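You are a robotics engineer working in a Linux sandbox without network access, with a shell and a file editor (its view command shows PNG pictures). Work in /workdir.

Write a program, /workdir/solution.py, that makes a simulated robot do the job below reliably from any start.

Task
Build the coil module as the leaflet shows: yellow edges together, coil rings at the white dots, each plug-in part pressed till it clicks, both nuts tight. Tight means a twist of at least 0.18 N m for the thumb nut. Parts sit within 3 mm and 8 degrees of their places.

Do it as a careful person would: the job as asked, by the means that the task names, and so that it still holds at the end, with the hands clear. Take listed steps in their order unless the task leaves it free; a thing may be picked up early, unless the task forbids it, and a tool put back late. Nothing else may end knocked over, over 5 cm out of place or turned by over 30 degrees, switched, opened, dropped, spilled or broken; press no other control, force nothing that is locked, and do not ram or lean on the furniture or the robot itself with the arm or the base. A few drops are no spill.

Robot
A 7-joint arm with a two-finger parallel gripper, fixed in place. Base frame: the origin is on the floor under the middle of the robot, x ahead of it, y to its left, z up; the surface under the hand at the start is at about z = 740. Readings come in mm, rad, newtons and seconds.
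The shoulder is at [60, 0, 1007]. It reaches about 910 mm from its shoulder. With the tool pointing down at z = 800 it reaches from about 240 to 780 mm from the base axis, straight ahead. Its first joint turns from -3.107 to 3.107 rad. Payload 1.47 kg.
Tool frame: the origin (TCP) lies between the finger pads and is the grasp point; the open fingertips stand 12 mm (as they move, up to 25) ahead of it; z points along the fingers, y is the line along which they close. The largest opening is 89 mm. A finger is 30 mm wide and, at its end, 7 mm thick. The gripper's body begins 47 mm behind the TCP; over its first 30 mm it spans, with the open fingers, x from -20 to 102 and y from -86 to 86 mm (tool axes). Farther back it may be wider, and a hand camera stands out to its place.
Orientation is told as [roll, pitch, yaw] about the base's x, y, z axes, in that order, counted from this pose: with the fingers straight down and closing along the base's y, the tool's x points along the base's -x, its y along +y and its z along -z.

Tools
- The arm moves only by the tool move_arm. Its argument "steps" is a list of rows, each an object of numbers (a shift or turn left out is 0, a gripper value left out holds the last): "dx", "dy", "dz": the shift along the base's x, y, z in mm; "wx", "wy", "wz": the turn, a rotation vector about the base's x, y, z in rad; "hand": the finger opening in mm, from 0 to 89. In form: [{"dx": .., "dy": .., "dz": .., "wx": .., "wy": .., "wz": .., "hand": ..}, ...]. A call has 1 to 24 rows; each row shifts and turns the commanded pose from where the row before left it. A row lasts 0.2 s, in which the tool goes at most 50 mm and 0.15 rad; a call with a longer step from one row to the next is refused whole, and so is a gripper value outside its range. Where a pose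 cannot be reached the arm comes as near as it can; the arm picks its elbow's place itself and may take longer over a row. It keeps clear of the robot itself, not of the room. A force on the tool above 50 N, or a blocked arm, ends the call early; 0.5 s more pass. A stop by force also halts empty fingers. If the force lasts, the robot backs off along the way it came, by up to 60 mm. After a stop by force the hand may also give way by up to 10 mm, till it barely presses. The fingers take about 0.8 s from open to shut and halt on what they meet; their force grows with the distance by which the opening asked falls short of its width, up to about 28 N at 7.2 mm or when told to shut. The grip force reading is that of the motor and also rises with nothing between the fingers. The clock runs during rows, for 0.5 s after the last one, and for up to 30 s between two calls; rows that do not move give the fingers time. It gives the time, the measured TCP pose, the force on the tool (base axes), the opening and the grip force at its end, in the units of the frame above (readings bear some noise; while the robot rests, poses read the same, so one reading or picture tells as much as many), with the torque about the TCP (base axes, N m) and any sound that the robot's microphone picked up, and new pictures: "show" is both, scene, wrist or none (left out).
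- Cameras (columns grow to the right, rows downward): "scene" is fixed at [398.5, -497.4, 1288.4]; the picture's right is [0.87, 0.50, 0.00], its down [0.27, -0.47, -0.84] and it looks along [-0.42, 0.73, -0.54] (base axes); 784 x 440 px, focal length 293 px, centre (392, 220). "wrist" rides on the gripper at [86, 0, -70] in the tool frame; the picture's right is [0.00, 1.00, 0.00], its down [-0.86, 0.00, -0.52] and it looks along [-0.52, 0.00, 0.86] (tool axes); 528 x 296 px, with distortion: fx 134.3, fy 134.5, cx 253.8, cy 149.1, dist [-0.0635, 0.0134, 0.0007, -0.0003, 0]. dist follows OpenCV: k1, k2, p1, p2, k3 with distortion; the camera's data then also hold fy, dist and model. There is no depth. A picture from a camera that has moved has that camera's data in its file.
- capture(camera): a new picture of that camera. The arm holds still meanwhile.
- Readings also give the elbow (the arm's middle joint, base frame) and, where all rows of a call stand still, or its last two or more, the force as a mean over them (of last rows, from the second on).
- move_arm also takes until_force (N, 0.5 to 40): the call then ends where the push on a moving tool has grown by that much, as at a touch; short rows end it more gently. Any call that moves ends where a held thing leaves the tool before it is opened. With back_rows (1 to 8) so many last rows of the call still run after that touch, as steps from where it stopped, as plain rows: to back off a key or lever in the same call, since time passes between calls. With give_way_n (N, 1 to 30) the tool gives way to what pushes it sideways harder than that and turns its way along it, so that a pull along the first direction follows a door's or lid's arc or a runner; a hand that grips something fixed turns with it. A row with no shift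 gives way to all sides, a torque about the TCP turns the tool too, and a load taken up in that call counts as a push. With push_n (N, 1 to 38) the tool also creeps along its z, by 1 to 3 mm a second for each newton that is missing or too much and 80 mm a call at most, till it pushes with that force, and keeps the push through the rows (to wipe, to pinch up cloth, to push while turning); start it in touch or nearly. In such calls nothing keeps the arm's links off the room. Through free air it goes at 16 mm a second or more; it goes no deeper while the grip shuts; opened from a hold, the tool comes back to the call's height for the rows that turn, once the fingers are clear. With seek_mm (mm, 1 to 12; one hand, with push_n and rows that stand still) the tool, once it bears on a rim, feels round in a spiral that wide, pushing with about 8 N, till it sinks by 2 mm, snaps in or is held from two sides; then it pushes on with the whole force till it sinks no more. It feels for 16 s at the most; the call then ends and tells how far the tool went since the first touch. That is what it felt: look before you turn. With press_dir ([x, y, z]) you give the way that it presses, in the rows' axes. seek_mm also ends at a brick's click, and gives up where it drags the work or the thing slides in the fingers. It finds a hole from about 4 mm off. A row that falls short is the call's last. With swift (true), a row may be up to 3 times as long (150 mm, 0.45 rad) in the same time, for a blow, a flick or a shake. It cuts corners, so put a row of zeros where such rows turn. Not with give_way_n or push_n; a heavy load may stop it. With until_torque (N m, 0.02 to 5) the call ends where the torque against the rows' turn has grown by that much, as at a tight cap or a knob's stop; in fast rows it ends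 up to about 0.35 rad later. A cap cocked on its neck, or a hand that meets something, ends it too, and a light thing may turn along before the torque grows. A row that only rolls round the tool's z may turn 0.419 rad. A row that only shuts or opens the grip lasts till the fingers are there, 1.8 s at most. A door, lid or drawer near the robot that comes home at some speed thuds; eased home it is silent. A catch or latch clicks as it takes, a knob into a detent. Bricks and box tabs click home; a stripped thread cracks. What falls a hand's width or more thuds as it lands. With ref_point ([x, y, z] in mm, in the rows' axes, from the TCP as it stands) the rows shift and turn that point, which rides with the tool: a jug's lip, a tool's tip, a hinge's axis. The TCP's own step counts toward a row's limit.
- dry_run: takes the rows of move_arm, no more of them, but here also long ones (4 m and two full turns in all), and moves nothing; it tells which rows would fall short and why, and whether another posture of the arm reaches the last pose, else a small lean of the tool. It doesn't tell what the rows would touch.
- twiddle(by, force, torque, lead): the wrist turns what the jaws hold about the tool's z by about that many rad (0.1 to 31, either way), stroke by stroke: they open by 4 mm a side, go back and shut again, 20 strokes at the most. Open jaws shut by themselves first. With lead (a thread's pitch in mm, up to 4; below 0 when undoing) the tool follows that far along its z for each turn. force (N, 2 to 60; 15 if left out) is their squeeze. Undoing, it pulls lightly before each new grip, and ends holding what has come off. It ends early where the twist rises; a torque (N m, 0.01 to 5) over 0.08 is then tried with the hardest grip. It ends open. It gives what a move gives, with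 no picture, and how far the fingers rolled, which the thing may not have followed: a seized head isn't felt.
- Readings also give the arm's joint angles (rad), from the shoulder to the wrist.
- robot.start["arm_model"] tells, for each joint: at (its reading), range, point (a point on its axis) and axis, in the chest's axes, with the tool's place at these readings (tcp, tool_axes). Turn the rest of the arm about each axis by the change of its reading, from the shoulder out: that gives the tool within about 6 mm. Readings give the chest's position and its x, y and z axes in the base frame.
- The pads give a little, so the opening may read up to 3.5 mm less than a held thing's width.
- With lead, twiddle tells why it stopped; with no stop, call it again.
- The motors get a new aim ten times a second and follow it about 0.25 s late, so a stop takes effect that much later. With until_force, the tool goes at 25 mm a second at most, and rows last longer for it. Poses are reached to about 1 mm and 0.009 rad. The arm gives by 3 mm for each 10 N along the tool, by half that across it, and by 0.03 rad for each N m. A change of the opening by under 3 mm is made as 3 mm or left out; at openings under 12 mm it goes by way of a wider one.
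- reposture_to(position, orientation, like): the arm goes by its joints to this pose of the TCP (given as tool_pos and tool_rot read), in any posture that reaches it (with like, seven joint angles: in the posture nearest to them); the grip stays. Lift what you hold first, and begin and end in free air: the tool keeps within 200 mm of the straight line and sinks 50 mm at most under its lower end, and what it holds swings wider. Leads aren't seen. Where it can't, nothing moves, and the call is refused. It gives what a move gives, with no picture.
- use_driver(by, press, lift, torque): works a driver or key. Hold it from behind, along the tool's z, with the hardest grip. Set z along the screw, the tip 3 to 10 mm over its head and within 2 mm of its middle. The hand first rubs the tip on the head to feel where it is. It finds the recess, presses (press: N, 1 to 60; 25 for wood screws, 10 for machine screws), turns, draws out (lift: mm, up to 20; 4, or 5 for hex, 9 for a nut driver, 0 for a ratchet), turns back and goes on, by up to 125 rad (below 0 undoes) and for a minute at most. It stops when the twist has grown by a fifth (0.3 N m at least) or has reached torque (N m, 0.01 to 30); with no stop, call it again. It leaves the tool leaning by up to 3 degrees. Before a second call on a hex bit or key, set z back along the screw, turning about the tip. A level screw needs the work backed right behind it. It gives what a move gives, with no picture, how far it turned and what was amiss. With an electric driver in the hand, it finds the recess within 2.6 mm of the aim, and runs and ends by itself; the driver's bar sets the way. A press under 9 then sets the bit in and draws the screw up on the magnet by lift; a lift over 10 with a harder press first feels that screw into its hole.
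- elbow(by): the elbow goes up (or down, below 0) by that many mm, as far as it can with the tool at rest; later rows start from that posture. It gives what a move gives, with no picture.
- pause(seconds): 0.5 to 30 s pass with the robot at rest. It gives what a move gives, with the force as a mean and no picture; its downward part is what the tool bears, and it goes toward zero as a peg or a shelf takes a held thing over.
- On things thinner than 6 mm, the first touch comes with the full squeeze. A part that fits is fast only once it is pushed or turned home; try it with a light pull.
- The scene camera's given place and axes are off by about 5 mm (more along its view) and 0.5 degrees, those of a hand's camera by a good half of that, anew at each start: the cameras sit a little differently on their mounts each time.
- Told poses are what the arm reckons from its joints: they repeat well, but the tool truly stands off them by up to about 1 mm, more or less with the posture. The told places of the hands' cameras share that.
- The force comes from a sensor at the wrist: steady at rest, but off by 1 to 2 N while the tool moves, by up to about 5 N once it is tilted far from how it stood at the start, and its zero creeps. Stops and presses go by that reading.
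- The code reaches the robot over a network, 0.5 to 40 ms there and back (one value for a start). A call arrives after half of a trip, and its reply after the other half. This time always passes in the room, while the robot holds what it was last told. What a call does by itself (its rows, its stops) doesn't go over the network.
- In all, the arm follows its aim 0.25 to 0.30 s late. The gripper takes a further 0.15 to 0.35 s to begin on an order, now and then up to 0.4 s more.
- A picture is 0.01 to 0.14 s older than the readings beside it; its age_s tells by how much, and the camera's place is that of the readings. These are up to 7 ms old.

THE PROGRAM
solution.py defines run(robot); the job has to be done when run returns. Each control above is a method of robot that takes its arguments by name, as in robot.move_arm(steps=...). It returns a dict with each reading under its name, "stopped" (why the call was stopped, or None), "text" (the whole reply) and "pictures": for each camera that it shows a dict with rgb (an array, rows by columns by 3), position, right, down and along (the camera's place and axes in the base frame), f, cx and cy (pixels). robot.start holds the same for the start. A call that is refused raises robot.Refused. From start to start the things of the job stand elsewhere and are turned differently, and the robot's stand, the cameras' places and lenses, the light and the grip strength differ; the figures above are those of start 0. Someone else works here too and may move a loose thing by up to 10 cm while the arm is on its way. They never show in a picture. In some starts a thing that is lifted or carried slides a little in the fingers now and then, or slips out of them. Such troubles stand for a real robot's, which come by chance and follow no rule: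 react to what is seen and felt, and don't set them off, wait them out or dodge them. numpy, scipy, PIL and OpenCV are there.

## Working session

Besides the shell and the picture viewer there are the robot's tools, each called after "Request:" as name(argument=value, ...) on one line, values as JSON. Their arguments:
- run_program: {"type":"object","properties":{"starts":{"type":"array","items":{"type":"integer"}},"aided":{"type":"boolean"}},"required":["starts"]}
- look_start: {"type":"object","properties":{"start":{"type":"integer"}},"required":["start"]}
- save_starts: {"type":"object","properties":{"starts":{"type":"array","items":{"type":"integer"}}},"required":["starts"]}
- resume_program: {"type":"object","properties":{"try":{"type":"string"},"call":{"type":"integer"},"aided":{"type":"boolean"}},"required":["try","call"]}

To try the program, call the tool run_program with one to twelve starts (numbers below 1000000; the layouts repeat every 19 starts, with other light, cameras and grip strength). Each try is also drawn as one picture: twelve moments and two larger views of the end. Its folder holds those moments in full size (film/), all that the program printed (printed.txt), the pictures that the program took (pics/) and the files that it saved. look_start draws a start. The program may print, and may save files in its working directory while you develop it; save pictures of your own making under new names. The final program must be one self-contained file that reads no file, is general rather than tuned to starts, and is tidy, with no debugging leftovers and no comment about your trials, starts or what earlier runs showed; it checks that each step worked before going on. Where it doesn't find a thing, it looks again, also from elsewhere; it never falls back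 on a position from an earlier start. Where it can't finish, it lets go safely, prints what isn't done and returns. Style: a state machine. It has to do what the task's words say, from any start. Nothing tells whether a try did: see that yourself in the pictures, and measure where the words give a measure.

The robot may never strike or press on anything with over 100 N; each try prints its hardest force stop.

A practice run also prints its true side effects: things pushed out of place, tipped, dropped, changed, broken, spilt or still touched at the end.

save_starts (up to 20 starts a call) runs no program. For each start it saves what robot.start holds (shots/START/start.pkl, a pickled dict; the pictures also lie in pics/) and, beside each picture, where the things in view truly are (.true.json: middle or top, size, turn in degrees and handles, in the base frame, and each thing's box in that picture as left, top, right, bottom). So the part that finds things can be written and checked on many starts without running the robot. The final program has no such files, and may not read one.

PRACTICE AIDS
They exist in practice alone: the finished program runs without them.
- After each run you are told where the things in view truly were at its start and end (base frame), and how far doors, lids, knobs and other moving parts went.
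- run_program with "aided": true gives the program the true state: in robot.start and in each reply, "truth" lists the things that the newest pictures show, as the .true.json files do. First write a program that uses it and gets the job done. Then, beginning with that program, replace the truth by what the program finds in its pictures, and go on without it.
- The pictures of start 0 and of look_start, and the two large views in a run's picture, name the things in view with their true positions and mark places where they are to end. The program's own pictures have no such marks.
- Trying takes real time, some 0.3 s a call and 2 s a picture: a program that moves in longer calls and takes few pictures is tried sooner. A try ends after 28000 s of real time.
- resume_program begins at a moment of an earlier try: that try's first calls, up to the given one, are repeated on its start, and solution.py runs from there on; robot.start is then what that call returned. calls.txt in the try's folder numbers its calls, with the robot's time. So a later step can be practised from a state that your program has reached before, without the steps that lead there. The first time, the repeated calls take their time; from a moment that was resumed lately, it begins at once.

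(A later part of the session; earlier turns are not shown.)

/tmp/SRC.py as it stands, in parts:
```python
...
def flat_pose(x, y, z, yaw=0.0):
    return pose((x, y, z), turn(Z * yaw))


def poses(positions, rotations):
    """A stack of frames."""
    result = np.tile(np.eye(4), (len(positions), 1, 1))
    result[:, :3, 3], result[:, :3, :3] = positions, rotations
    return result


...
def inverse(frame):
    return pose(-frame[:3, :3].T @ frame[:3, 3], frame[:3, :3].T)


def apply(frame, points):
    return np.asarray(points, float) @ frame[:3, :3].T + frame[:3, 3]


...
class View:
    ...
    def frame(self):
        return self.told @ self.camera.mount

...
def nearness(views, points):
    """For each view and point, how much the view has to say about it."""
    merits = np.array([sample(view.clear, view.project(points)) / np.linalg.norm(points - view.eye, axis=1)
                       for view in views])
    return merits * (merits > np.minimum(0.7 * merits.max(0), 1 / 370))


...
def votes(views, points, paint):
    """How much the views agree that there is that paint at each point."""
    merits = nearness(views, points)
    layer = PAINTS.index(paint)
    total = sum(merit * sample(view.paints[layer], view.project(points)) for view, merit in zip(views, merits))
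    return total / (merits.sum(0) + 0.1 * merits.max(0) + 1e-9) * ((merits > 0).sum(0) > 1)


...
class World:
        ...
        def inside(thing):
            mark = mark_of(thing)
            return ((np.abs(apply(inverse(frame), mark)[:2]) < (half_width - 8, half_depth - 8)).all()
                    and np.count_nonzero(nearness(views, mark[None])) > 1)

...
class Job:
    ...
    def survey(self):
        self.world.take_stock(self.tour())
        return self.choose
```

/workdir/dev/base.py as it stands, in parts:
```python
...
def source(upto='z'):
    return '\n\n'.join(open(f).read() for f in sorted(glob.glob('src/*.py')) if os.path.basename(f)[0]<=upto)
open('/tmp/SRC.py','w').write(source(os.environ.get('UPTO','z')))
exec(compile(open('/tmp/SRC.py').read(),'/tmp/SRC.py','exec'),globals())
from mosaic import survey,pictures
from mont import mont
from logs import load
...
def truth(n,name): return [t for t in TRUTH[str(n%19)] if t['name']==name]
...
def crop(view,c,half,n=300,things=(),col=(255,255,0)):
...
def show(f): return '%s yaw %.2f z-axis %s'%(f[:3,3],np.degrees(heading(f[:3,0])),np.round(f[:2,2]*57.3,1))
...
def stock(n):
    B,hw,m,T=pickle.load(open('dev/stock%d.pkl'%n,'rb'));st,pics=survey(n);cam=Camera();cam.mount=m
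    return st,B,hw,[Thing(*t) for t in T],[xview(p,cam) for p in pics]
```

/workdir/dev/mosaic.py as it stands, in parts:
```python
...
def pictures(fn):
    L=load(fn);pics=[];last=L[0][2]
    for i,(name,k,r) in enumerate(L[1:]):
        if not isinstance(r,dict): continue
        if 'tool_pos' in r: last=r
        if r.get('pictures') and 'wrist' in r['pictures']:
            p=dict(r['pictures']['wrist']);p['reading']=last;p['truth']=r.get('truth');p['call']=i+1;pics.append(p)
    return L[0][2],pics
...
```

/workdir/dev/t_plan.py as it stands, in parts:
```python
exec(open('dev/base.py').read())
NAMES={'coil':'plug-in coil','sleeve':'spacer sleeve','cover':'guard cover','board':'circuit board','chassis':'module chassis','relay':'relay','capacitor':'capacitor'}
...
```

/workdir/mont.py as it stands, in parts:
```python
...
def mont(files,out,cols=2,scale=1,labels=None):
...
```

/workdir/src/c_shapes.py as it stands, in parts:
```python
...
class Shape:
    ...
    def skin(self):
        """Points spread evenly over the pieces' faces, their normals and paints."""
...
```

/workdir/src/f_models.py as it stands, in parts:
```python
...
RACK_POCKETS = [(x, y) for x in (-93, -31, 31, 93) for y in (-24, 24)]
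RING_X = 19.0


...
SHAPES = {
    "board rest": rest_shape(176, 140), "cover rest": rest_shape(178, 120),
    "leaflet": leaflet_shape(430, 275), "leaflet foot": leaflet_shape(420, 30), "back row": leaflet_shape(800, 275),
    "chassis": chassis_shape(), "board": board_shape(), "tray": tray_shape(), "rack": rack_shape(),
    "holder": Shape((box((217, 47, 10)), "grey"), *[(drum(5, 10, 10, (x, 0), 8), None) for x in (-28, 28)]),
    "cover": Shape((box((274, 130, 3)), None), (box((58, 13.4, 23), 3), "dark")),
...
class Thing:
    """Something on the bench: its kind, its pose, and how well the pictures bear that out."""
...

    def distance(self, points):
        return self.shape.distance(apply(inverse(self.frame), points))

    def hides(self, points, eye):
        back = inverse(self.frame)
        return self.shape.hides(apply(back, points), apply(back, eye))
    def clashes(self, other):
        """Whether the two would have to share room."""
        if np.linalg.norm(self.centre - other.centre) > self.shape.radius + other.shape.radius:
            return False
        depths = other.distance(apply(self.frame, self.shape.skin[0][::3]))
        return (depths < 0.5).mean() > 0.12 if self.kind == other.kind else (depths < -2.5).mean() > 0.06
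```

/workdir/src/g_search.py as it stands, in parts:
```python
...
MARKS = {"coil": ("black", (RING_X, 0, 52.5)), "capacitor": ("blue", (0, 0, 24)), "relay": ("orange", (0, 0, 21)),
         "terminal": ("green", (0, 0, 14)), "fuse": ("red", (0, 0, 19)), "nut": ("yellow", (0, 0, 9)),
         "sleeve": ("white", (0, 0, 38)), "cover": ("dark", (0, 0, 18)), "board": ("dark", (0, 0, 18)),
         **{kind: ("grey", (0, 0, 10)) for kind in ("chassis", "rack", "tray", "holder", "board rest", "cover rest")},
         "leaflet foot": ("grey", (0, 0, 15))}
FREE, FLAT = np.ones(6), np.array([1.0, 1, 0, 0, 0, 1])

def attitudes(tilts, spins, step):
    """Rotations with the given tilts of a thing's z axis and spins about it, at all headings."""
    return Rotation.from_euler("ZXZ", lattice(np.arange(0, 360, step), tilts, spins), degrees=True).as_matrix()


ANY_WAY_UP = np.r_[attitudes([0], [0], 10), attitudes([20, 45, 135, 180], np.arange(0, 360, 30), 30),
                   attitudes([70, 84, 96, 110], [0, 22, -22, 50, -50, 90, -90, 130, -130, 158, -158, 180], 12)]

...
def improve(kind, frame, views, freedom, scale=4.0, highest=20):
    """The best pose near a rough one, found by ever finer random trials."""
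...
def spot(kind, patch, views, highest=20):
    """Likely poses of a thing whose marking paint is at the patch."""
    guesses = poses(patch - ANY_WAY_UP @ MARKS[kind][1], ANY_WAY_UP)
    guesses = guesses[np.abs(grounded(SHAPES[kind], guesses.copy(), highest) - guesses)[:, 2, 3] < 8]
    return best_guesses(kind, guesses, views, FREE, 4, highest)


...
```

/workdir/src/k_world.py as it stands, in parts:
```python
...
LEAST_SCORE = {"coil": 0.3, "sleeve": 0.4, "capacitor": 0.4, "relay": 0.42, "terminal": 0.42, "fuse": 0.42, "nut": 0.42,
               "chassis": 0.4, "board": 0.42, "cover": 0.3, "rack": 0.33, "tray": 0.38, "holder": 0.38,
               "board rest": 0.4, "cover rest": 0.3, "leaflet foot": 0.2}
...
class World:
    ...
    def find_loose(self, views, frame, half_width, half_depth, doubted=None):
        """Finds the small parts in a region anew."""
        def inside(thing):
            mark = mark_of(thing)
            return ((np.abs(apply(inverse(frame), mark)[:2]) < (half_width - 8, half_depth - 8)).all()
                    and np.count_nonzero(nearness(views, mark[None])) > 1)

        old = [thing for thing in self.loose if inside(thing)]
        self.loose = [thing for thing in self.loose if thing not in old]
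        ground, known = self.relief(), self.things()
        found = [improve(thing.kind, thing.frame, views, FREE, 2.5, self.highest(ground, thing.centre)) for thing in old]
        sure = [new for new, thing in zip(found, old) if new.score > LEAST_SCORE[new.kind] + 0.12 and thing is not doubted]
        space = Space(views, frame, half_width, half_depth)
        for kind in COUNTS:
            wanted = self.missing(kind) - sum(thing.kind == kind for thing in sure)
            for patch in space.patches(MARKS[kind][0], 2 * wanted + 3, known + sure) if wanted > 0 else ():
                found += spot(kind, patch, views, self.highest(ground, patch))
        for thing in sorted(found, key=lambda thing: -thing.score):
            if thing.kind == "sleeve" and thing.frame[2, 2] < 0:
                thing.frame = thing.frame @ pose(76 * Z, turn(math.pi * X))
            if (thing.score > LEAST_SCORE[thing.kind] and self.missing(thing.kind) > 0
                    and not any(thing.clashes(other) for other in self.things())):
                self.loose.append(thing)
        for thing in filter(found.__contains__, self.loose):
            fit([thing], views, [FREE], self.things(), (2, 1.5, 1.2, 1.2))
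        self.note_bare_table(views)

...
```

Request:
run_program(starts=[1,2,3,4,5,12,13,18], aided=true)

```text
start 1: the program ran to its end; ended at 59 s after 44 calls; force stops 0; side effects: none; picture: runs/016_start1/film.png
truly, at the start (base frame, mm): module chassis middle [371.0, 488.0, 796.0], turned -45.0 degrees; circuit board middle [166.0, 732.0, 776.0], turned -45.0 degrees; spacer sleeve middle [172.0, 443.0, 788.0], turned -45.0 degrees; spacer sleeve middle [300.0, 317.0, 788.0], turned -45.0 degrees; guard cover middle [608.0, 265.0, 772.0], turned -43.0 degrees; plug-in coil middle [-91.0, 610.0, 747.0], turned 146.0 degrees; plug-in coil middle [20.0, 594.0, 783.0], turned -45.0 degrees; plug-in coil middle [-9.0, 526.0, 747.0], turned -48.0 degrees; plug-in coil middle [64.0, 492.0, 753.0], turned 51.0 degrees; plug-in coil middle [10.0, 672.0, 783.0], turned -45.0 degrees; plug-in coil middle [85.0, 660.0, 752.0], turned -43.0 degrees; plug-in coil middle [98.0, 584.0, 783.0], turned -45.0 degrees; plug-in coil middle [142.0, 540.0, 783.0], turned -45.0 degrees; capacitor middle [509.0, 78.0, 749.0], turned 175.0 degrees; capacitor middle [373.0, 150.0, 749.0], turned -27.0 degrees; relay middle [648.0, 419.0, 746.0], turned -180.0 degrees
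truly, at the end (base frame, mm): module chassis middle [371.0, 488.0, 796.0], turned -45.0 degrees; circuit board middle [166.0, 732.0, 776.0], turned -45.0 degrees; spacer sleeve middle [172.0, 443.0, 788.0], turned -45.0 degrees; spacer sleeve middle [300.0, 317.0, 788.0], turned -45.0 degrees; guard cover middle [608.0, 265.0, 772.0], turned -43.0 degrees; plug-in coil middle [-91.0, 610.0, 747.0], turned 146.0 degrees; plug-in coil middle [20.0, 594.0, 783.0], turned -45.0 degrees; plug-in coil middle [-9.0, 526.0, 747.0], turned -48.0 degrees; plug-in coil middle [64.0, 492.0, 753.0], turned 51.0 degrees; plug-in coil middle [10.0, 672.0, 783.0], turned -45.0 degrees; plug-in coil middle [85.0, 660.0, 752.0], turned -43.0 degrees; plug-in coil middle [98.0, 584.0, 783.0], turned -45.0 degrees; plug-in coil middle [142.0, 540.0, 783.0], turned -45.0 degrees; capacitor middle [509.0, 78.0, 749.0], turned 175.0 degrees; capacitor middle [373.0, 150.0, 749.0], turned -27.0 degrees; relay middle [648.0, 419.0, 746.0], turned -180.0 degrees
repost [ 1.01  0.02 -0.6   2.27  0.02  0.85  1.36] [ 0.41  0.01  0.    2.28 -0.    0.85  1.37] [ 1.01  0.02 -0.6   2.27  0.02  0.85  1.36] 1.4
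repost [ 0.73  0.35 -0.66  1.92  0.26  0.96  1.18] [ 0.13  0.28  0.    1.93 -0.    0.93  1.36] [ 0.13  0.28 -0.    1.93  0.    0.93  1.35] 1.5
repost [ 0.76  0.68  0.51  1.4  -0.34  1.15  0.19] [ 1.12  0.62  0.    1.41  0.    1.11 -0.  ] [ 1.1   0.62  0.02  1.41 -0.01  1.11  0.  ] 1.3
20 59.4

start 2: the program ran to its end; ended at 62 s after 44 calls; force stops 0; side effects: none; picture: runs/016_start2/film.png
truly, at the start (base frame, mm): module chassis middle [448.0, 444.0, 796.0], turned -41.0 degrees; circuit board middle [244.0, 767.0, 774.0], turned 163.0 degrees; spacer sleeve middle [262.0, 353.0, 788.0], turned -45.0 degrees; spacer sleeve middle [389.0, 226.0, 788.0], turned -45.0 degrees; guard cover middle [802.0, 230.0, 770.0], turned 12.0 degrees; plug-in coil middle [-4.0, 548.0, 747.0], turned -169.0 degrees; plug-in coil middle [91.0, 523.0, 783.0], turned -45.0 degrees; plug-in coil middle [61.0, 450.0, 747.0], turned -29.0 degrees; plug-in coil middle [155.0, 355.0, 747.0], turned -96.0 degrees; plug-in coil middle [81.0, 601.0, 783.0], turned -45.0 degrees; plug-in coil middle [125.0, 557.0, 783.0], turned -45.0 degrees; plug-in coil middle [168.0, 513.0, 783.0], turned -45.0 degrees; plug-in coil middle [247.0, 428.0, 753.0], turned -123.0 degrees; capacitor middle [511.0, 18.0, 749.0], turned 127.0 degrees; capacitor middle [303.0, 396.0, 749.0], turned 165.0 degrees; relay middle [574.0, 78.0, 756.0], turned -144.0 degrees
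truly, at the end (base frame, mm): module chassis middle [448.0, 444.0, 796.0], turned -41.0 degrees; circuit board middle [244.0, 767.0, 774.0], turned 163.0 degrees; spacer sleeve middle [262.0, 353.0, 788.0], turned -45.0 degrees; spacer sleeve middle [389.0, 226.0, 788.0], turned -45.0 degrees; guard cover middle [802.0, 230.0, 770.0], turned 12.0 degrees; plug-in coil middle [-4.0, 548.0, 747.0], turned -169.0 degrees; plug-in coil middle [91.0, 523.0, 783.0], turned -45.0 degrees; plug-in coil middle [61.0, 450.0, 747.0], turned -29.0 degrees; plug-in coil middle [155.0, 355.0, 747.0], turned -96.0 degrees; plug-in coil middle [81.0, 601.0, 783.0], turned -45.0 degrees; plug-in coil middle [125.0, 557.0, 783.0], turned -45.0 degrees; plug-in coil middle [168.0, 513.0, 783.0], turned -45.0 degrees; plug-in coil middle [247.0, 428.0, 753.0], turned -123.0 degrees; capacitor middle [511.0, 18.0, 749.0], turned 127.0 degrees; capacitor middle [303.0, 396.0, 749.0], turned 165.0 degrees; relay middle [574.0, 78.0, 756.0], turned -144.0 degrees
repost [ 1.12 -0.09 -0.56  2.38 -0.06  0.84  1.43] [ 0.57 -0.08  0.    2.38 -0.    0.84  1.38] [ 0.71 -0.08 -0.14  2.38 -0.01  0.83  1.38] 1.5
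repost [ 1.09  0.63  0.74  1.58 -0.46  1.11 -1.08] [ 1.67  0.51  0.    1.59  0.    1.04 -1.35] [ 1.63  0.51  0.05  1.59 -0.03  1.05 -1.33] 1.6
repost [ 0.9  -0.24 -0.5   2.52 -0.15  0.84 -1.27] [ 0.4  -0.21  0.    2.52 -0.    0.83 -1.38] [ 0.4  -0.22  0.    2.52 -0.    0.83 -1.38] 1.4
20 62.1

start 3: the program ran to its end; ended at 64 s after 44 calls; force stops 0; side effects: none; picture: runs/016_start3/film.png
truly, at the start (base frame, mm): module chassis middle [436.0, 444.0, 796.0], turned -50.0 degrees; circuit board middle [213.0, 719.0, 776.0], turned 134.0 degrees; spacer sleeve middle [213.0, 408.0, 788.0], turned -35.0 degrees; spacer sleeve middle [361.0, 305.0, 788.0], turned -35.0 degrees; guard cover middle [751.0, 333.0, 765.0], turned -147.0 degrees; plug-in coil middle [-65.0, 590.0, 747.0], turned 147.0 degrees; plug-in coil middle [57.0, 561.0, 783.0], turned -37.0 degrees; plug-in coil middle [106.0, 523.0, 783.0], turned -37.0 degrees; plug-in coil middle [101.0, 462.0, 748.0], turned -6.0 degrees; plug-in coil middle [37.0, 636.0, 783.0], turned -37.0 degrees; plug-in coil middle [86.0, 599.0, 783.0], turned -37.0 degrees; plug-in coil middle [135.0, 561.0, 783.0], turned -37.0 degrees; plug-in coil middle [185.0, 523.0, 783.0], turned -37.0 degrees; capacitor middle [450.0, 92.0, 749.0], turned -142.0 degrees; capacitor middle [359.0, 145.0, 749.0], turned -166.0 degrees; relay middle [252.0, 278.0, 746.0], turned -40.0 degrees
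truly, at the end (base frame, mm): module chassis middle [436.0, 444.0, 796.0], turned -50.0 degrees; circuit board middle [213.0, 719.0, 776.0], turned 134.0 degrees; spacer sleeve middle [213.0, 408.0, 788.0], turned -35.0 degrees; spacer sleeve middle [361.0, 305.0, 788.0], turned -35.0 degrees; guard cover middle [751.0, 333.0, 765.0], turned -147.0 degrees; plug-in coil middle [-65.0, 590.0, 747.0], turned 147.0 degrees; plug-in coil middle [57.0, 561.0, 783.0], turned -37.0 degrees; plug-in coil middle [106.0, 523.0, 783.0], turned -37.0 degrees; plug-in coil middle [101.0, 462.0, 748.0], turned -6.0 degrees; plug-in coil middle [37.0, 636.0, 783.0], turned -37.0 degrees; plug-in coil middle [86.0, 599.0, 783.0], turned -37.0 degrees; plug-in coil middle [135.0, 561.0, 783.0], turned -37.0 degrees; plug-in coil middle [185.0, 523.0, 783.0], turned -37.0 degrees; capacitor middle [450.0, 92.0, 749.0], turned -142.0 degrees; capacitor middle [359.0, 145.0, 749.0], turned -166.0 degrees; relay middle [252.0, 278.0, 746.0], turned -40.0 degrees
repost [ 1.18 -0.08 -0.5   2.38 -0.04  0.84  1.4 ] [ 0.68 -0.07  0.    2.38 -0.    0.84  1.38] [ 0.7  -0.07 -0.02  2.38 -0.    0.84  1.37] 1.3
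repost [ 1.24  0.78  0.69  1.31 -0.5   1.22 -1.08] [ 1.7   0.67  0.    1.33 -0.    1.14 -1.35] [ 1.66  0.67  0.05  1.33 -0.04  1.14 -1.33] 1.4
repost [ 0.98 -0.23 -0.45  2.51 -0.14  0.84 -1.27] [ 0.52 -0.21  0.    2.52 -0.    0.83 -1.38] [ 0.52 -0.21  0.    2.51  0.    0.84 -1.38] 1.3
20 63.8

start 4: the program ran to its end; ended at 62 s after 43 calls; force stops 0; side effects: none; picture: runs/016_start4/film.png
truly, at the start (base frame, mm): module chassis middle [646.0, -44.0, 796.0], turned -87.0 degrees; circuit board middle [642.0, 284.0, 772.0], turned 179.0 degrees; spacer sleeve middle [444.0, -23.0, 788.0], turned -73.0 degrees; spacer sleeve middle [496.0, -196.0, 788.0], turned -73.0 degrees; guard cover middle [647.0, -383.0, 772.0], turned -86.0 degrees; plug-in coil middle [464.0, 397.0, 747.0], turned 166.0 degrees; plug-in coil middle [434.0, 256.0, 783.0], turned -90.0 degrees; plug-in coil middle [392.0, 190.0, 747.0], turned -17.0 degrees; plug-in coil middle [383.0, 111.0, 748.0], turned -52.0 degrees; plug-in coil middle [482.0, 318.0, 783.0], turned -90.0 degrees; plug-in coil middle [482.0, 256.0, 783.0], turned -90.0 degrees; plug-in coil middle [526.0, 156.0, 752.0], turned -92.0 degrees; plug-in coil middle [482.0, 132.0, 783.0], turned -90.0 degrees; capacitor middle [351.0, -137.0, 749.0], turned 56.0 degrees; capacitor middle [381.0, -358.0, 749.0], turned -172.0 degrees; relay middle [411.0, -519.0, 746.0], turned -34.0 degrees
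truly, at the end (base frame, mm): module chassis middle [646.0, -44.0, 796.0], turned -87.0 degrees; circuit board middle [642.0, 284.0, 772.0], turned 179.0 degrees; spacer sleeve middle [444.0, -23.0, 788.0], turned -73.0 degrees; spacer sleeve middle [496.0, -196.0, 788.0], turned -73.0 degrees; guard cover middle [647.0, -383.0, 772.0], turned -86.0 degrees; plug-in coil middle [464.0, 397.0, 747.0], turned 166.0 degrees; plug-in coil middle [434.0, 256.0, 783.0], turned -90.0 degrees; plug-in coil middle [392.0, 190.0, 747.0], turned -17.0 degrees; plug-in coil middle [383.0, 111.0, 748.0], turned -52.0 degrees; plug-in coil middle [482.0, 318.0, 783.0], turned -90.0 degrees; plug-in coil middle [482.0, 256.0, 783.0], turned -90.0 degrees; plug-in coil middle [526.0, 156.0, 752.0], turned -92.0 degrees; plug-in coil middle [482.0, 132.0, 783.0], turned -90.0 degrees; capacitor middle [351.0, -137.0, 749.0], turned 56.0 degrees; capacitor middle [381.0, -358.0, 749.0], turned -172.0 degrees; relay middle [411.0, -519.0, 746.0], turned -34.0 degrees
repost [ 0.01  0.27  0.78  2.04 -0.23  0.92 -1.2 ] [ 0.74  0.2   0.    2.04  0.    0.9  -1.36] [ 0.71  0.2   0.04  2.03 -0.01  0.91 -1.35] 1.6
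repost [-0.05 -0.08 -0.6   2.37 -0.06  0.84 -1.33] [-0.65 -0.07 -0.    2.37  0.    0.84 -1.37] [-0.44 -0.07 -0.21  2.37 -0.02  0.84 -1.36] 1.5
20 61.9

start 5: the program ran to its end; ended at 60 s after 43 calls; force stops 0; side effects: none; picture: runs/016_start5/film.png
truly, at the start (base frame, mm): module chassis middle [405.0, 399.0, 796.0], turned -48.0 degrees; circuit board middle [156.0, 733.0, 776.0], turned -47.0 degrees; spacer sleeve middle [226.0, 318.0, 788.0], turned -45.0 degrees; spacer sleeve middle [354.0, 191.0, 788.0], turned -45.0 degrees; guard cover middle [723.0, 144.0, 772.0], turned 90.0 degrees; plug-in coil middle [-27.0, 500.0, 747.0], turned 164.0 degrees; plug-in coil middle [34.0, 448.0, 752.0], turned 105.0 degrees; plug-in coil middle [90.0, 469.0, 783.0], turned -43.0 degrees; plug-in coil middle [135.0, 426.0, 783.0], turned -43.0 degrees; plug-in coil middle [-15.0, 640.0, 752.0], turned -12.0 degrees; plug-in coil middle [146.0, 562.0, 751.0], turned 81.0 degrees; plug-in coil middle [123.0, 504.0, 783.0], turned -43.0 degrees; plug-in coil middle [200.0, 538.0, 750.0], turned 172.0 degrees; capacitor middle [418.0, 202.0, 749.0], turned -9.0 degrees; capacitor middle [350.0, 275.0, 749.0], turned 45.0 degrees; relay middle [569.0, -52.0, 746.0], turned 174.0 degrees
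truly, at the end (base frame, mm): module chassis middle [405.0, 399.0, 796.0], turned -48.0 degrees; circuit board middle [156.0, 733.0, 776.0], turned -47.0 degrees; spacer sleeve middle [226.0, 318.0, 788.0], turned -45.0 degrees; spacer sleeve middle [354.0, 191.0, 788.0], turned -45.0 degrees; guard cover middle [723.0, 144.0, 772.0], turned 90.0 degrees; plug-in coil middle [-27.0, 500.0, 747.0], turned 164.0 degrees; plug-in coil middle [34.0, 448.0, 752.0], turned 105.0 degrees; plug-in coil middle [90.0, 469.0, 783.0], turned -43.0 degrees; plug-in coil middle [135.0, 426.0, 783.0], turned -43.0 degrees; plug-in coil middle [-15.0, 640.0, 752.0], turned -12.0 degrees; plug-in coil middle [146.0, 562.0, 751.0], turned 81.0 degrees; plug-in coil middle [123.0, 504.0, 783.0], turned -43.0 degrees; plug-in coil middle [200.0, 538.0, 750.0], turned 172.0 degrees; capacitor middle [418.0, 202.0, 749.0], turned -9.0 degrees; capacitor middle [350.0, 275.0, 749.0], turned 45.0 degrees; relay middle [569.0, -52.0, 746.0], turned 174.0 degrees
repost [ 0.65  0.07 -0.49  2.22  0.04  0.86  1.33] [ 0.17  0.06  0.    2.22 -0.    0.86  1.37] [ 0.35  0.06 -0.18  2.22  0.01  0.86  1.36] 1.4
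repost [ 0.91  0.62  0.47  1.48 -0.3   1.11  0.18] [ 1.26  0.57  0.    1.49  0.    1.08 -0.  ] [ 1.25  0.57  0.02  1.49 -0.01  1.07  0.  ] 1.2
20 59.6

start 12: the program ran to its end; ended at 62 s after 45 calls; force stops 0; side effects: none; picture: runs/016_start12/film.png
truly, at the start (base frame, mm): module chassis middle [441.0, 411.0, 796.0], turned -47.0 degrees; circuit board middle [238.0, 767.0, 776.0], turned -30.0 degrees; spacer sleeve middle [270.0, 387.0, 788.0], turned -51.0 degrees; spacer sleeve middle [383.0, 247.0, 788.0], turned -51.0 degrees; guard cover middle [756.0, 147.0, 771.0], turned 118.0 degrees; plug-in coil middle [22.0, 664.0, 747.0], turned 103.0 degrees; plug-in coil middle [44.0, 596.0, 754.0], turned 136.0 degrees; plug-in coil middle [82.0, 431.0, 747.0], turned 132.0 degrees; plug-in coil middle [176.0, 413.0, 747.0], turned 120.0 degrees; plug-in coil middle [63.0, 702.0, 747.0], turned -64.0 degrees; plug-in coil middle [160.0, 642.0, 751.0], turned 133.0 degrees; plug-in coil middle [206.0, 577.0, 773.0], turned 125.0 degrees; plug-in coil middle [260.0, 556.0, 747.0], turned -169.0 degrees; capacitor middle [553.0, 488.0, 749.0], turned 62.0 degrees; capacitor middle [574.0, 99.0, 759.0], turned 65.0 degrees; relay middle [405.0, 132.0, 746.0], turned 34.0 degrees
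truly, at the end (base frame, mm): module chassis middle [441.0, 411.0, 796.0], turned -47.0 degrees; circuit board middle [238.0, 767.0, 776.0], turned -30.0 degrees; spacer sleeve middle [270.0, 387.0, 788.0], turned -51.0 degrees; spacer sleeve middle [383.0, 247.0, 788.0], turned -51.0 degrees; guard cover middle [756.0, 147.0, 771.0], turned 118.0 degrees; plug-in coil middle [22.0, 664.0, 747.0], turned 103.0 degrees; plug-in coil middle [44.0, 596.0, 754.0], turned 136.0 degrees; plug-in coil middle [82.0, 431.0, 747.0], turned 132.0 degrees; plug-in coil middle [176.0, 413.0, 747.0], turned 120.0 degrees; plug-in coil middle [63.0, 702.0, 747.0], turned -64.0 degrees; plug-in coil middle [160.0, 642.0, 751.0], turned 133.0 degrees; plug-in coil middle [206.0, 577.0, 773.0], turned 125.0 degrees; plug-in coil middle [260.0, 556.0, 747.0], turned -169.0 degrees; capacitor middle [553.0, 488.0, 749.0], turned 62.0 degrees; capacitor middle [574.0, 99.0, 759.0], turned 65.0 degrees; relay middle [405.0, 132.0, 746.0], turned 34.0 degrees
repost [ 0.78  0.23 -0.57  2.05  0.16  0.91  1.25] [ 0.23  0.19  0.    2.05 -0.    0.9   1.36] [ 0.24  0.19 -0.01  2.05 -0.    0.9   1.36] 1.4
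repost [ 0.61  0.6   0.47  1.52 -0.29  1.09  0.17] [ 0.97  0.55  0.    1.52  0.    1.07 -0.  ] [ 0.95  0.55  0.02  1.52 -0.01  1.07  0.01] 1.3
repost [ 1.24  0.55  0.5   1.6  -0.3   1.06 -1.17] [ 1.64  0.5   0.    1.6   0.    1.04 -1.35] [ 1.6   0.5   0.05  1.61 -0.02  1.03 -1.34] 1.4
repost [ 0.9  -0.18 -0.51  2.47 -0.12  0.84 -1.29] [ 0.38 -0.16  0.    2.47 -0.    0.83 -1.38] [ 0.38 -0.16  0.    2.47  0.    0.83 -1.38] 1.3
20 62.2

start 13: the program ran to its end; ended at 64 s after 44 calls; force stops 0; side effects: none; picture: runs/016_start13/film.png
truly, at the start (base frame, mm): module chassis middle [474.0, 509.0, 796.0], turned -44.0 degrees; circuit board middle [255.0, 731.0, 776.0], turned -41.0 degrees; spacer sleeve middle [282.0, 427.0, 788.0], turned -29.0 degrees; spacer sleeve middle [440.0, 341.0, 788.0], turned -29.0 degrees; guard cover middle [784.0, 301.0, 771.0], turned 125.0 degrees; plug-in coil middle [46.0, 553.0, 751.0], turned -43.0 degrees; plug-in coil middle [102.0, 566.0, 783.0], turned -40.0 degrees; plug-in coil middle [76.0, 493.0, 742.0], turned -83.0 degrees; plug-in coil middle [151.0, 455.0, 747.0], turned 141.0 degrees; plug-in coil middle [71.0, 692.0, 747.0], turned 22.0 degrees; plug-in coil middle [152.0, 615.0, 757.0], turned 10.0 degrees; plug-in coil middle [181.0, 563.0, 783.0], turned -40.0 degrees; plug-in coil middle [251.0, 568.0, 747.0], turned 43.0 degrees; capacitor middle [581.0, 251.0, 749.0], turned 93.0 degrees; capacitor middle [425.0, 241.0, 749.0], turned 140.0 degrees; relay middle [348.0, 244.0, 746.0], turned 7.0 degrees
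truly, at the end (base frame, mm): module chassis middle [474.0, 509.0, 796.0], turned -44.0 degrees; circuit board middle [255.0, 731.0, 776.0], turned -41.0 degrees; spacer sleeve middle [282.0, 427.0, 788.0], turned -29.0 degrees; spacer sleeve middle [440.0, 341.0, 788.0], turned -29.0 degrees; guard cover middle [784.0, 301.0, 771.0], turned 125.0 degrees; plug-in coil middle [46.0, 553.0, 751.0], turned -43.0 degrees; plug-in coil middle [102.0, 566.0, 783.0], turned -40.0 degrees; plug-in coil middle [76.0, 493.0, 742.0], turned -83.0 degrees; plug-in coil middle [151.0, 455.0, 747.0], turned 141.0 degrees; plug-in coil middle [71.0, 692.0, 747.0], turned 22.0 degrees; plug-in coil middle [152.0, 615.0, 757.0], turned 10.0 degrees; plug-in coil middle [181.0, 563.0, 783.0], turned -40.0 degrees; plug-in coil middle [251.0, 568.0, 747.0], turned 43.0 degrees; capacitor middle [581.0, 251.0, 749.0], turned 93.0 degrees; capacitor middle [425.0, 241.0, 749.0], turned 140.0 degrees; relay middle [348.0, 244.0, 746.0], turned 7.0 degrees
repost [ 1.18  0.09 -0.53  2.2   0.06  0.86  1.32] [ 0.66  0.08  0.    2.2  -0.    0.86  1.37] [0.64 0.08 0.01 2.19 0.   0.87 1.36] 1.5
repost [ 1.24  0.84  0.65  1.19 -0.5   1.26 -1.11] [ 1.63  0.74  0.    1.21 -0.    1.19 -1.35] [ 1.6   0.75  0.05  1.2  -0.03  1.2  -1.33] 1.5
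repost [ 0.82  0.14 -0.62  2.15  0.11  0.88 -1.44] [ 0.22  0.11  0.    2.16  0.    0.87 -1.37] [ 0.22  0.11  0.    2.15  0.    0.88 -1.37] 1.5
20 64.2

start 18: the program ran to its end; ended at 60 s after 44 calls; force stops 0; side effects: none; picture: runs/016_start18/film.png
truly, at the start (base frame, mm): module chassis middle [405.0, 432.0, 796.0], turned -45.0 degrees; circuit board middle [216.0, 732.0, 776.0], turned -44.0 degrees; spacer sleeve middle [210.0, 422.0, 788.0], turned -45.0 degrees; spacer sleeve middle [337.0, 294.0, 788.0], turned -45.0 degrees; guard cover middle [668.0, 246.0, 772.0], turned -41.0 degrees; plug-in coil middle [-56.0, 533.0, 742.0], turned -39.0 degrees; plug-in coil middle [31.0, 562.0, 783.0], turned -22.0 degrees; plug-in coil middle [56.0, 492.0, 752.0], turned 131.0 degrees; plug-in coil middle [120.0, 476.0, 747.0], turned 48.0 degrees; plug-in coil middle [-85.0, 643.0, 747.0], turned -88.0 degrees; plug-in coil middle [50.0, 606.0, 783.0], turned -22.0 degrees; plug-in coil middle [107.0, 583.0, 783.0], turned -22.0 degrees; plug-in coil middle [164.0, 559.0, 783.0], turned -22.0 degrees; capacitor middle [366.0, 255.0, 749.0], turned 149.0 degrees; capacitor middle [317.0, 208.0, 749.0], turned 108.0 degrees; relay middle [386.0, 187.0, 753.0], turned -144.0 degrees
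truly, at the end (base frame, mm): module chassis middle [405.0, 432.0, 796.0], turned -45.0 degrees; circuit board middle [216.0, 732.0, 776.0], turned -44.0 degrees; spacer sleeve middle [210.0, 422.0, 788.0], turned -45.0 degrees; spacer sleeve middle [337.0, 294.0, 788.0], turned -45.0 degrees; guard cover middle [668.0, 246.0, 772.0], turned -41.0 degrees; plug-in coil middle [-56.0, 533.0, 742.0], turned -39.0 degrees; plug-in coil middle [31.0, 562.0, 783.0], turned -22.0 degrees; plug-in coil middle [56.0, 492.0, 752.0], turned 131.0 degrees; plug-in coil middle [120.0, 476.0, 747.0], turned 48.0 degrees; plug-in coil middle [-85.0, 643.0, 747.0], turned -88.0 degrees; plug-in coil middle [50.0, 606.0, 783.0], turned -22.0 degrees; plug-in coil middle [107.0, 583.0, 783.0], turned -22.0 degrees; plug-in coil middle [164.0, 559.0, 783.0], turned -22.0 degrees; capacitor middle [366.0, 255.0, 749.0], turned 149.0 degrees; capacitor middle [317.0, 208.0, 749.0], turned 108.0 degrees; relay middle [386.0, 187.0, 753.0], turned -144.0 degrees
repost [ 1.13 -0.06 -0.46  2.36 -0.03  0.84  1.4 ] [ 0.66 -0.05  0.    2.36 -0.    0.84  1.37] [ 0.85 -0.06 -0.18  2.36 -0.02  0.84  1.39] 1.4
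repost [ 1.27  0.75  0.62  1.33 -0.44  1.2  -1.12] [ 1.68  0.66  0.    1.35 -0.    1.14 -1.35] [ 1.65  0.66  0.05  1.34 -0.04  1.14 -1.33] 1.4
repost [ 0.98 -0.21 -0.46  2.5  -0.14  0.84 -1.27] [ 0.51 -0.19  0.    2.5  -0.    0.83 -1.38] [ 0.52 -0.19 -0.    2.5  -0.    0.83 -1.38] 1.3
20 59.6
```

```bash
cd /workdir && cat dev/mosaic.py dev/logs.py mont.py
```

```text
import sys,glob,numpy as np,cv2
sys.path.insert(0,'dev');sys.path.insert(0,'.')
from logs import load
from cam import *
from PIL import Image
def survey(n):
    fn=[f for f in glob.glob('runs/0*_start%d/log.pkl'%n) if f.split('/')[1][:3] in('008','009','010')][0]
    L=load(fn);pics=[];truth={}
    last=L[0][2]
    for name,k,r in L[1:]:
        if name=='capture':
            p=dict(r['pictures']['wrist']);p['reading']=last;p['truth']=r.get('truth');pics.append(p)
        elif isinstance(r,dict): last=r
    return L[0][2],pics
if False:
    st,pics=survey(0)
    print(len(pics),pics[0].keys())
    print(pics[0]['truth'][:3])
    for p in pics: print(np.round(p['position']),np.round(p['along'],2))

def mosaic(n,res=1.0,z=748):
    st,pics=survey(n)
    a=np.array(pics[5]['position'])-pics[0]['position'];a[2]=0;ex=a/np.linalg.norm(a);ey=np.cross([0,0,1],ex)
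    o=np.mean([p['position'] for p in pics],0);o[2]=z
    o=o-ey*50
    xs=np.arange(-620,620,res);ys=-np.arange(-300,260,res)
    P=o+xs[None,:,None]*ex+ys[:,None,None]*ey
    best=np.full(P.shape[:2],1e9);out=np.zeros(P.shape,np.uint8)
    for p in pics:
        uv=project(p,P).astype(np.float32)
        d=np.linalg.norm(P-p['position'],axis=-1)
        ok=(uv[...,0]>0)&(uv[...,0]<527)&(uv[...,1]>0)&(uv[...,1]<295)&((P-p['position'])@p['along']>50)
        ok&=~((uv[...,1]>140)&(np.abs(uv[...,0]-254)<130))
        m=ok&(d<best)
        im=cv2.remap(p['rgb'],uv[...,0],uv[...,1],cv2.INTER_CUBIC)
        out[m]=im[m];best[m]=d[m]
    return out

def pictures(fn):
    L=load(fn);pics=[];last=L[0][2]
    for i,(name,k,r) in enumerate(L[1:]):
        if not isinstance(r,dict): continue
        if 'tool_pos' in r: last=r
        if r.get('pictures') and 'wrist' in r['pictures']:
            p=dict(r['pictures']['wrist']);p['reading']=last;p['truth']=r.get('truth');p['call']=i+1;pics.append(p)
    return L[0][2],pics
def zoom(p,c,half=28,n=200,up=(0,0,1)):
    """virtual pinhole view centred on c"""
    c=np.array(c,float);d=c-p['position'];d/=np.linalg.norm(d)
    ex=np.array(p['right'])-d*(d@p['right']);ex/=np.linalg.norm(ex);ey=np.cross(ex,d)
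    return rectify(p,c,ex,ey,2*half,2*half,2*half/n)
import pickle
def load(fn):
    out=[]
    with open(fn,'rb') as f:
        while True:
            try: out.append(pickle.load(f))
            except EOFError: break
    return out
import sys
from PIL import Image, ImageDraw
def mont(files,out,cols=2,scale=1,labels=None):
    ims=[Image.open(f).convert('RGB') if isinstance(f,str) else Image.fromarray(f) for f in files]
    ims=[i.resize((int(i.width*scale),int(i.height*scale)),Image.BICUBIC) for i in ims]
    w=max(i.width for i in ims);h=max(i.height for i in ims)
    rows=(len(ims)+cols-1)//cols
    M=Image.new('RGB',(w*cols,h*rows))
    for k,i in enumerate(ims):
        M.paste(i,((k%cols)*w,(k//cols)*h))
        l=labels[k] if labels else (files[k] if isinstance(files[k],str) else str(k))
        ImageDraw.Draw(M).text(((k%cols)*w+3,(k//cols)*h+3),str(l)[-40:],fill=(255,255,0))
    M.save(out)
if __name__=='__main__':
    mont(sys.argv[4:],sys.argv[1],int(sys.argv[2]),float(sys.argv[3]))
```

```bash
cd /workdir && export OMP_NUM_THREADS=1 && python - <<'E'
import re
s=open('dev/base.py').read()
s=s.replace("from mosaic import survey,pictures\n","from mosaic import survey as old_survey,pictures\ndef survey(n):\n    fn=[f for f in glob.glob('runs/0*_start%d/log.pkl'%n) if f.split('/')[1][:3] in('015','016')]\n    return pictures(fn[0]) if fn else old_survey(n)\n")
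open('dev/base.py','w').write(s)
s=open('src/g_search.py').read()
s=s.replace('''    guesses = poses(patch - ANY_WAY_UP @ MARKS[kind][1], ANY_WAY_UP)
''','''    marks = MARKS[kind][1] + np.outer((-24, -12, 0, 12, 24) if kind == "sleeve" else [0], Z)
    attitudes = ANY_WAY_UP[::len(marks)]
    guesses = np.concatenate([poses(patch - attitudes @ mark, attitudes) for mark in marks])
''')
s=s.replace("def attitudes(tilts","def tumbles(tilts").replace("np.r_[attitudes([0], [0], 10), attitudes([20","np.r_[tumbles([0], [0], 10), tumbles([20").replace("                   attitudes([70","                   tumbles([70")
open('src/g_search.py','w').write(s)
s=open('src/f_models.py').read()
s=s.replace('''RING_X = 19.0
''','''# where parts are kept: the plate, and the frames on it
HOMES = {"coil": ("rack", [flat_pose(x, y, 10, yaw) for x, y in RACK_POCKETS for yaw in (0, math.pi)]),
         "sleeve": ("holder", [flat_pose(x, 0, 10) for x in (-90, 90)])}
RING_X = 19.0
''')
open('src/f_models.py','w').write(s)
s=open('src/k_world.py').read()
s=s.replace('''        sure = [new for new, thing in zip(found, old) if new.score > LEAST_SCORE[new.kind] + 0.12 and thing is not doubted]
''','''        sure = [new for new, thing in zip(found, old) if new.score > LEAST_SCORE[new.kind] + 0.12 and thing is not doubted]
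        for kind, (plate, homes) in HOMES.items():
            kept = [Thing(kind, self.big[plate].frame @ home) for home in homes if plate in self.big]
            found += [improve(kind, thing.frame, views, FLAT, 1.0) for thing in filter(inside, kept)]
''')
open('src/k_world.py','w').write(s)
E
(python dev/t_plan.py 0 1 2 3 4 5 > /tmp/a.txt 2>&1 &  python dev/t_plan.py 7 11 12 13 16 18 > /tmp/b.txt 2>&1; wait) ; cat /tmp/a.txt /tmp/b.txt
```

```text
Still running in the background as job /tmp/bash_jobs.1000/7e448c331382 (pid 3770).
```

```bash
cat /tmp/a.txt /tmp/b.txt
```

```text
0 144s leaflet 57 chassis 59 rack 55 tray 61 holder 59 board 66 cover 53 cover r 46 | slee 57,53 capa 62,62 rela 66,60 term 62 fuse 61 nut 73,72 coil 52,51,46,43,41,41
   err  coil 48 62 missing ['coil']
1 140s leaflet 40 chassis 62 rack 50 tray 43 holder 54 board 54 cover 47 cover r 41 | slee 51,47 capa 47,46 rela 54,50 term 54 fuse 56 nut 60 coil 44,39,38,38,34,33
   err  coil 79 97 slee 182 cove 4 missing ['nut', 'coil']
2 136s leaflet 50 chassis 70 rack 57 tray 60 holder 60 board 61 cover 39 cover r 32 | slee 61,58 capa 60,56 rela 69,58 term 57 fuse 63 nut 73,72 coil 52,50,48,45,39,38,34,30
   err  coil 61 63 cove 775 missing []
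3 151s leaflet 51 chassis 64 rack 53 tray 52 holder 58 board 62 cover 46 cover r 50 | slee 61,54 capa 61,55 rela 69,58 term 62 fuse 61 nut 74,70 coil 43,41,40,38,36,32
   err  coil 38 54 61 cove 4 missing ['coil']
4 151s leaflet 40 chassis 67 rack 50 tray 54 holder 54 board 63 cover 52 cover r 42 | slee 59,55 capa 63,59 rela 66,62 term 63 fuse 55 nut 73,68 coil 47,45,45,43,42,39,36
   err  coil 48 missing ['coil']
5 153s leaflet 41 chassis 62 rack 43 tray 43 holder 54 board 58 cover 47 cover r 41 | slee 56,55 capa 52,50 rela 63 term 54 fuse 55 nut 65,61 coil 49,46,46,44,44,41,31
   err  coil 23 39 cove 6 missing ['relay', 'coil']
Traceback (most recent call last):
  File "/workdir/dev/t_plan.py", line 1, in <module>
    exec(open('dev/base.py').read())
    ~~~~^^^^^^^^^^^^^^^^^^^^^^^^^^^^
  File "<string>", line 15, in <module>
NameError: name 'np' is not defined
```

```bash
cd /workdir && export OMP_NUM_THREADS=1 && python - <<'E'
s=open('dev/base.py').read()
s=s.replace("open('/tmp/SRC.py','w').write(source(os.environ.get('UPTO','z')))\nexec(compile(open('/tmp/SRC.py').read(),'/tmp/SRC.py','exec'),globals())","_src=source(os.environ.get('UPTO','z'));open('/tmp/SRC%d.py'%os.getpid(),'w').write(_src);os.replace('/tmp/SRC%d.py'%os.getpid(),'/tmp/SRC.py')\nexec(compile(_src,'/tmp/SRC.py','exec'),globals())")
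open('dev/base.py','w').write(s)
E
cat > /tmp/m.py <<'E'
exec(open('dev/base.py').read())
ims=[];lab=[]
for n in (0,1,3,4,5):
    st,B,hw,T,V=stock(n)
    for t in truth(n,'plug-in coil'):
        c=np.array(t['centre']);d=min(np.linalg.norm(x.centre-c) for x in T if x.kind=='coil')
        if d>5:
            m=nearness(V,c[None])[:,0]
            print(n,c.round(),int(d),t.get('size'),(m>0).sum(),[int(1/x) for x in sorted(m)[::-1] if x>0])
            for k in np.argsort(-m)[:3]:
                ims.append(crop(V[k],c,60,170,[x for x in T if x.kind=='coil']));lab.append('%d v%d'%(n,k))
mont(ims,'v/m.png',9,1,lab)
E
python /tmp/m.py
```

```text
0 [ 55. 608. 783.] 62 [46.0, 17.0, 67.0] 6 [185, 190, 200, 213, 277, 323]
0 [140. 518. 783.] 48 [46.0, 17.0, 67.0] 9 [173, 190, 200, 227, 257, 292, 311, 356, 361]
1 [ 98. 584. 783.] 79 [46.0, 17.0, 67.0] 7 [173, 201, 212, 215, 287, 304, 325]
1 [142. 540. 783.] 96 [46.0, 17.0, 67.0] 6 [181, 192, 196, 246, 313, 354]
3 [106. 523. 783.] 37 [46.0, 17.0, 67.0] 8 [180, 181, 199, 219, 272, 328, 349, 362]
3 [ 37. 636. 783.] 61 [46.0, 17.0, 67.0] 6 [186, 191, 193, 221, 311, 312]
3 [185. 523. 783.] 54 [46.0, 17.0, 67.0] 6 [184, 191, 195, 250, 296, 359]
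4 [482. 256. 783.] 48 [46.0, 17.0, 67.0] 5 [183, 193, 210, 253, 325]
5 [ 90. 469. 783.] 39 [46.0, 17.0, 67.0] 5 [174, 186, 236, 249, 272]
5 [135. 426. 783.] 22 [46.0, 17.0, 67.0] 7 [174, 187, 198, 215, 296, 319, 325]
```

View /workdir/v/m.png

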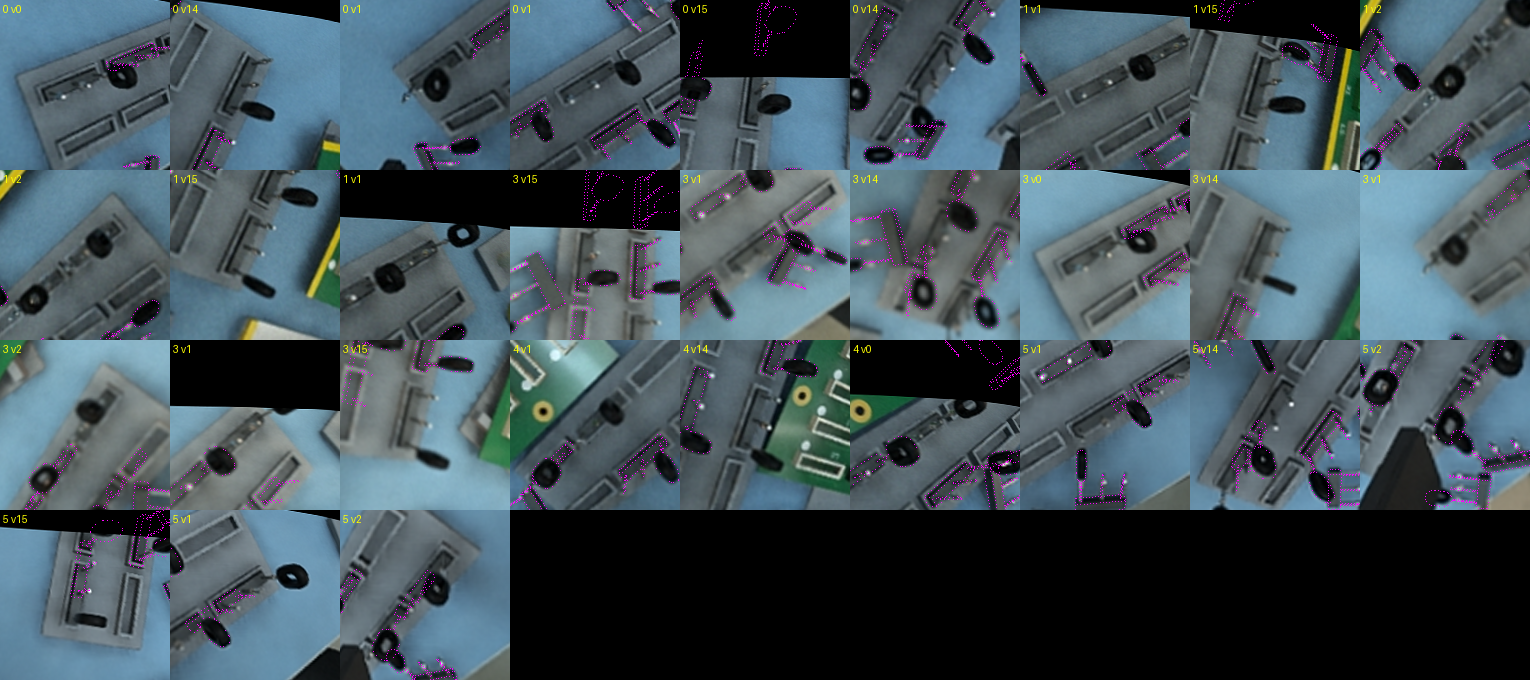

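```bash
cd /workdir && export OMP_NUM_THREADS=1 && cat > /tmp/m.py <<'E'
exec(open('dev/base.py').read())
ring=SHAPES['coil'].pieces[-1];rc=ring.mean(0);pts=rc+(ring-rc)[::3]*0.6
for n in (0,1,3,5):
    st,B,hw,T,V=stock(n);rack=[x for x in T if x.kind=='rack'][0]
    tr=np.array([t['centre'] for t in truth(n,'plug-in coil')])
    out=[]
    for h in HOMES['coil'][1]:
        t=improve('coil',rack.frame@h,V,FLAT,1.0);d=np.linalg.norm(tr-t.centre,axis=1).min()
        out.append('%s%.0f/%.0f%s'%('*' if d<4 else '',100*t.score,100*votes(V,apply(t.frame,pts),'black').mean(),'C' if t.clashes(rack) else ''))
    print(n,' '.join(out))
    print('   found',' '.join('%s%.0f/%.0f'%('*' if np.linalg.norm(tr-t.centre,axis=1).min()<4 else '',100*t.score,100*votes(V,apply(t.frame,pts),'black').mean()) for t in T if t.kind=='coil'))
E
python /tmp/m.py
```

```text
0 18/5C 19/1C *46/88C *26/1C 21/1C 21/3C *40/82C *23/2C *42/82C *22/3C *41/80C *25/6C 17/13C 16/4C 16/6C 15/5C
   found *52/90 *51/93 *46/93 *43/92 *41/81 *41/82
1 25/0C 22/0C *36/73C *23/0 *36/79C *22/0C 15/1C 18/15 20/0C 24/0C *38/80C *23/12C 22/13C 19/15C *31/70C *17/4C
   found *44/88 *39/69 *38/84 *38/72 *34/61 *33/81
3 22/0C 21/2C *41/70C *23/2C *41/82C *24/0C *35/72C *17/3C *36/76C *19/7C *40/76C *20/7C 21/1C 21/2C *35/71C *19/2C
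   found *43/82 *41/64 *40/76 *38/75 *36/71 32/76
5 20/0C 22/0C 17/7C 12/3C 19/0C 18/3C 13/2C 14/3C *37/74C *24/7C *41/77C *21/1C *37/71C *21/8C 14/0C 13/3C
   found *49/74 *46/93 *46/75 *44/93 *44/88 *41/79 31/75
```

```bash
cd /workdir && export OMP_NUM_THREADS=1 && python - <<'E'
s=open('src/c_shapes.py').read()
s=s.replace('''    def distance(self, points):
        """About how far outside the shape the points lie; negative inside."""
        outside = points @ self.planes[:, :3].T + self.planes[:, 3]
        return np.maximum.reduceat(outside, self.first_planes, axis=1).min(1)
''','''    def distances(self, points):
        """About how far outside each piece the points lie; negative inside."""
        outside = points @ self.planes[:, :3].T + self.planes[:, 3]
        return np.maximum.reduceat(outside, self.first_planes, axis=1)
''')
open('src/c_shapes.py','w').write(s)
s=open('src/f_models.py').read()
s=s.replace('''        return self.shape.distance(apply(inverse(self.frame), points))
''','''        return self.shape.distances(apply(inverse(self.frame), points)).min(1)
''')
s=s.replace('''        """Whether the two would have to share room."""
''','''        """Whether the two would have to share room; a plate's pockets are hollow and do not count."""
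''')
s=s.replace('''        depths = other.distance(apply(self.frame, self.shape.skin[0][::3]))
''','''        depths = other.shape.distances(apply(inverse(other.frame) @ self.frame, self.shape.skin[0][::3]))
        depths = depths[:, 0] if other.shape.radius > 60 else depths.min(1)
''')
open('src/f_models.py','w').write(s)
E
cat > /tmp/m.py <<'E'
exec(open('dev/base.py').read())
ims=[];lab=[]
def add(n,c,half,k=3):
    st,B,hw,T,V=stock(n);c=np.array(c,float)
    m=nearness(V,c[None])[:,0]
    for j in np.argsort(-m)[:k]: ims.append(crop(V[j],c,half,250,T));lab.append('%d v%d'%(n,j))
st,B,hw,T,V=stock(1)
for t in T:
    if t.kind in('sleeve','nut'): print(t.kind,show(t.frame),t.frame[2,2],t.score)
add(1,(172,443,770),90);add(1,(300,317,770),90)
st,B,hw,T,V=stock(2)
add(2,[t for t in T if t.kind=='cover'][0].centre,170);add(2,(802,230,770),170)
add(5,(569,-52,746),70)
st,B,hw,T,V=stock(5);add(5,[t for t in T if t.kind=='tray'][0].centre,200)
mont(ims,'v/m.png',6,1,lab)
E
python /tmp/m.py
```

```text
nut [127.98 412.05 740.61] yaw -85.36 z-axis [-3.3  3. ] 0.9968732197970905 0.600170402406395
sleeve [439.34 641.42 747.98] yaw -145.17 z-axis [-33.7  39.4] 0.42479112777335165 0.5144500943460958
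sleeve [302.05 315.54 751.3 ] yaw -52.42 z-axis [-0.3 -0.2] 0.999978891023406 0.4702419386721458
```

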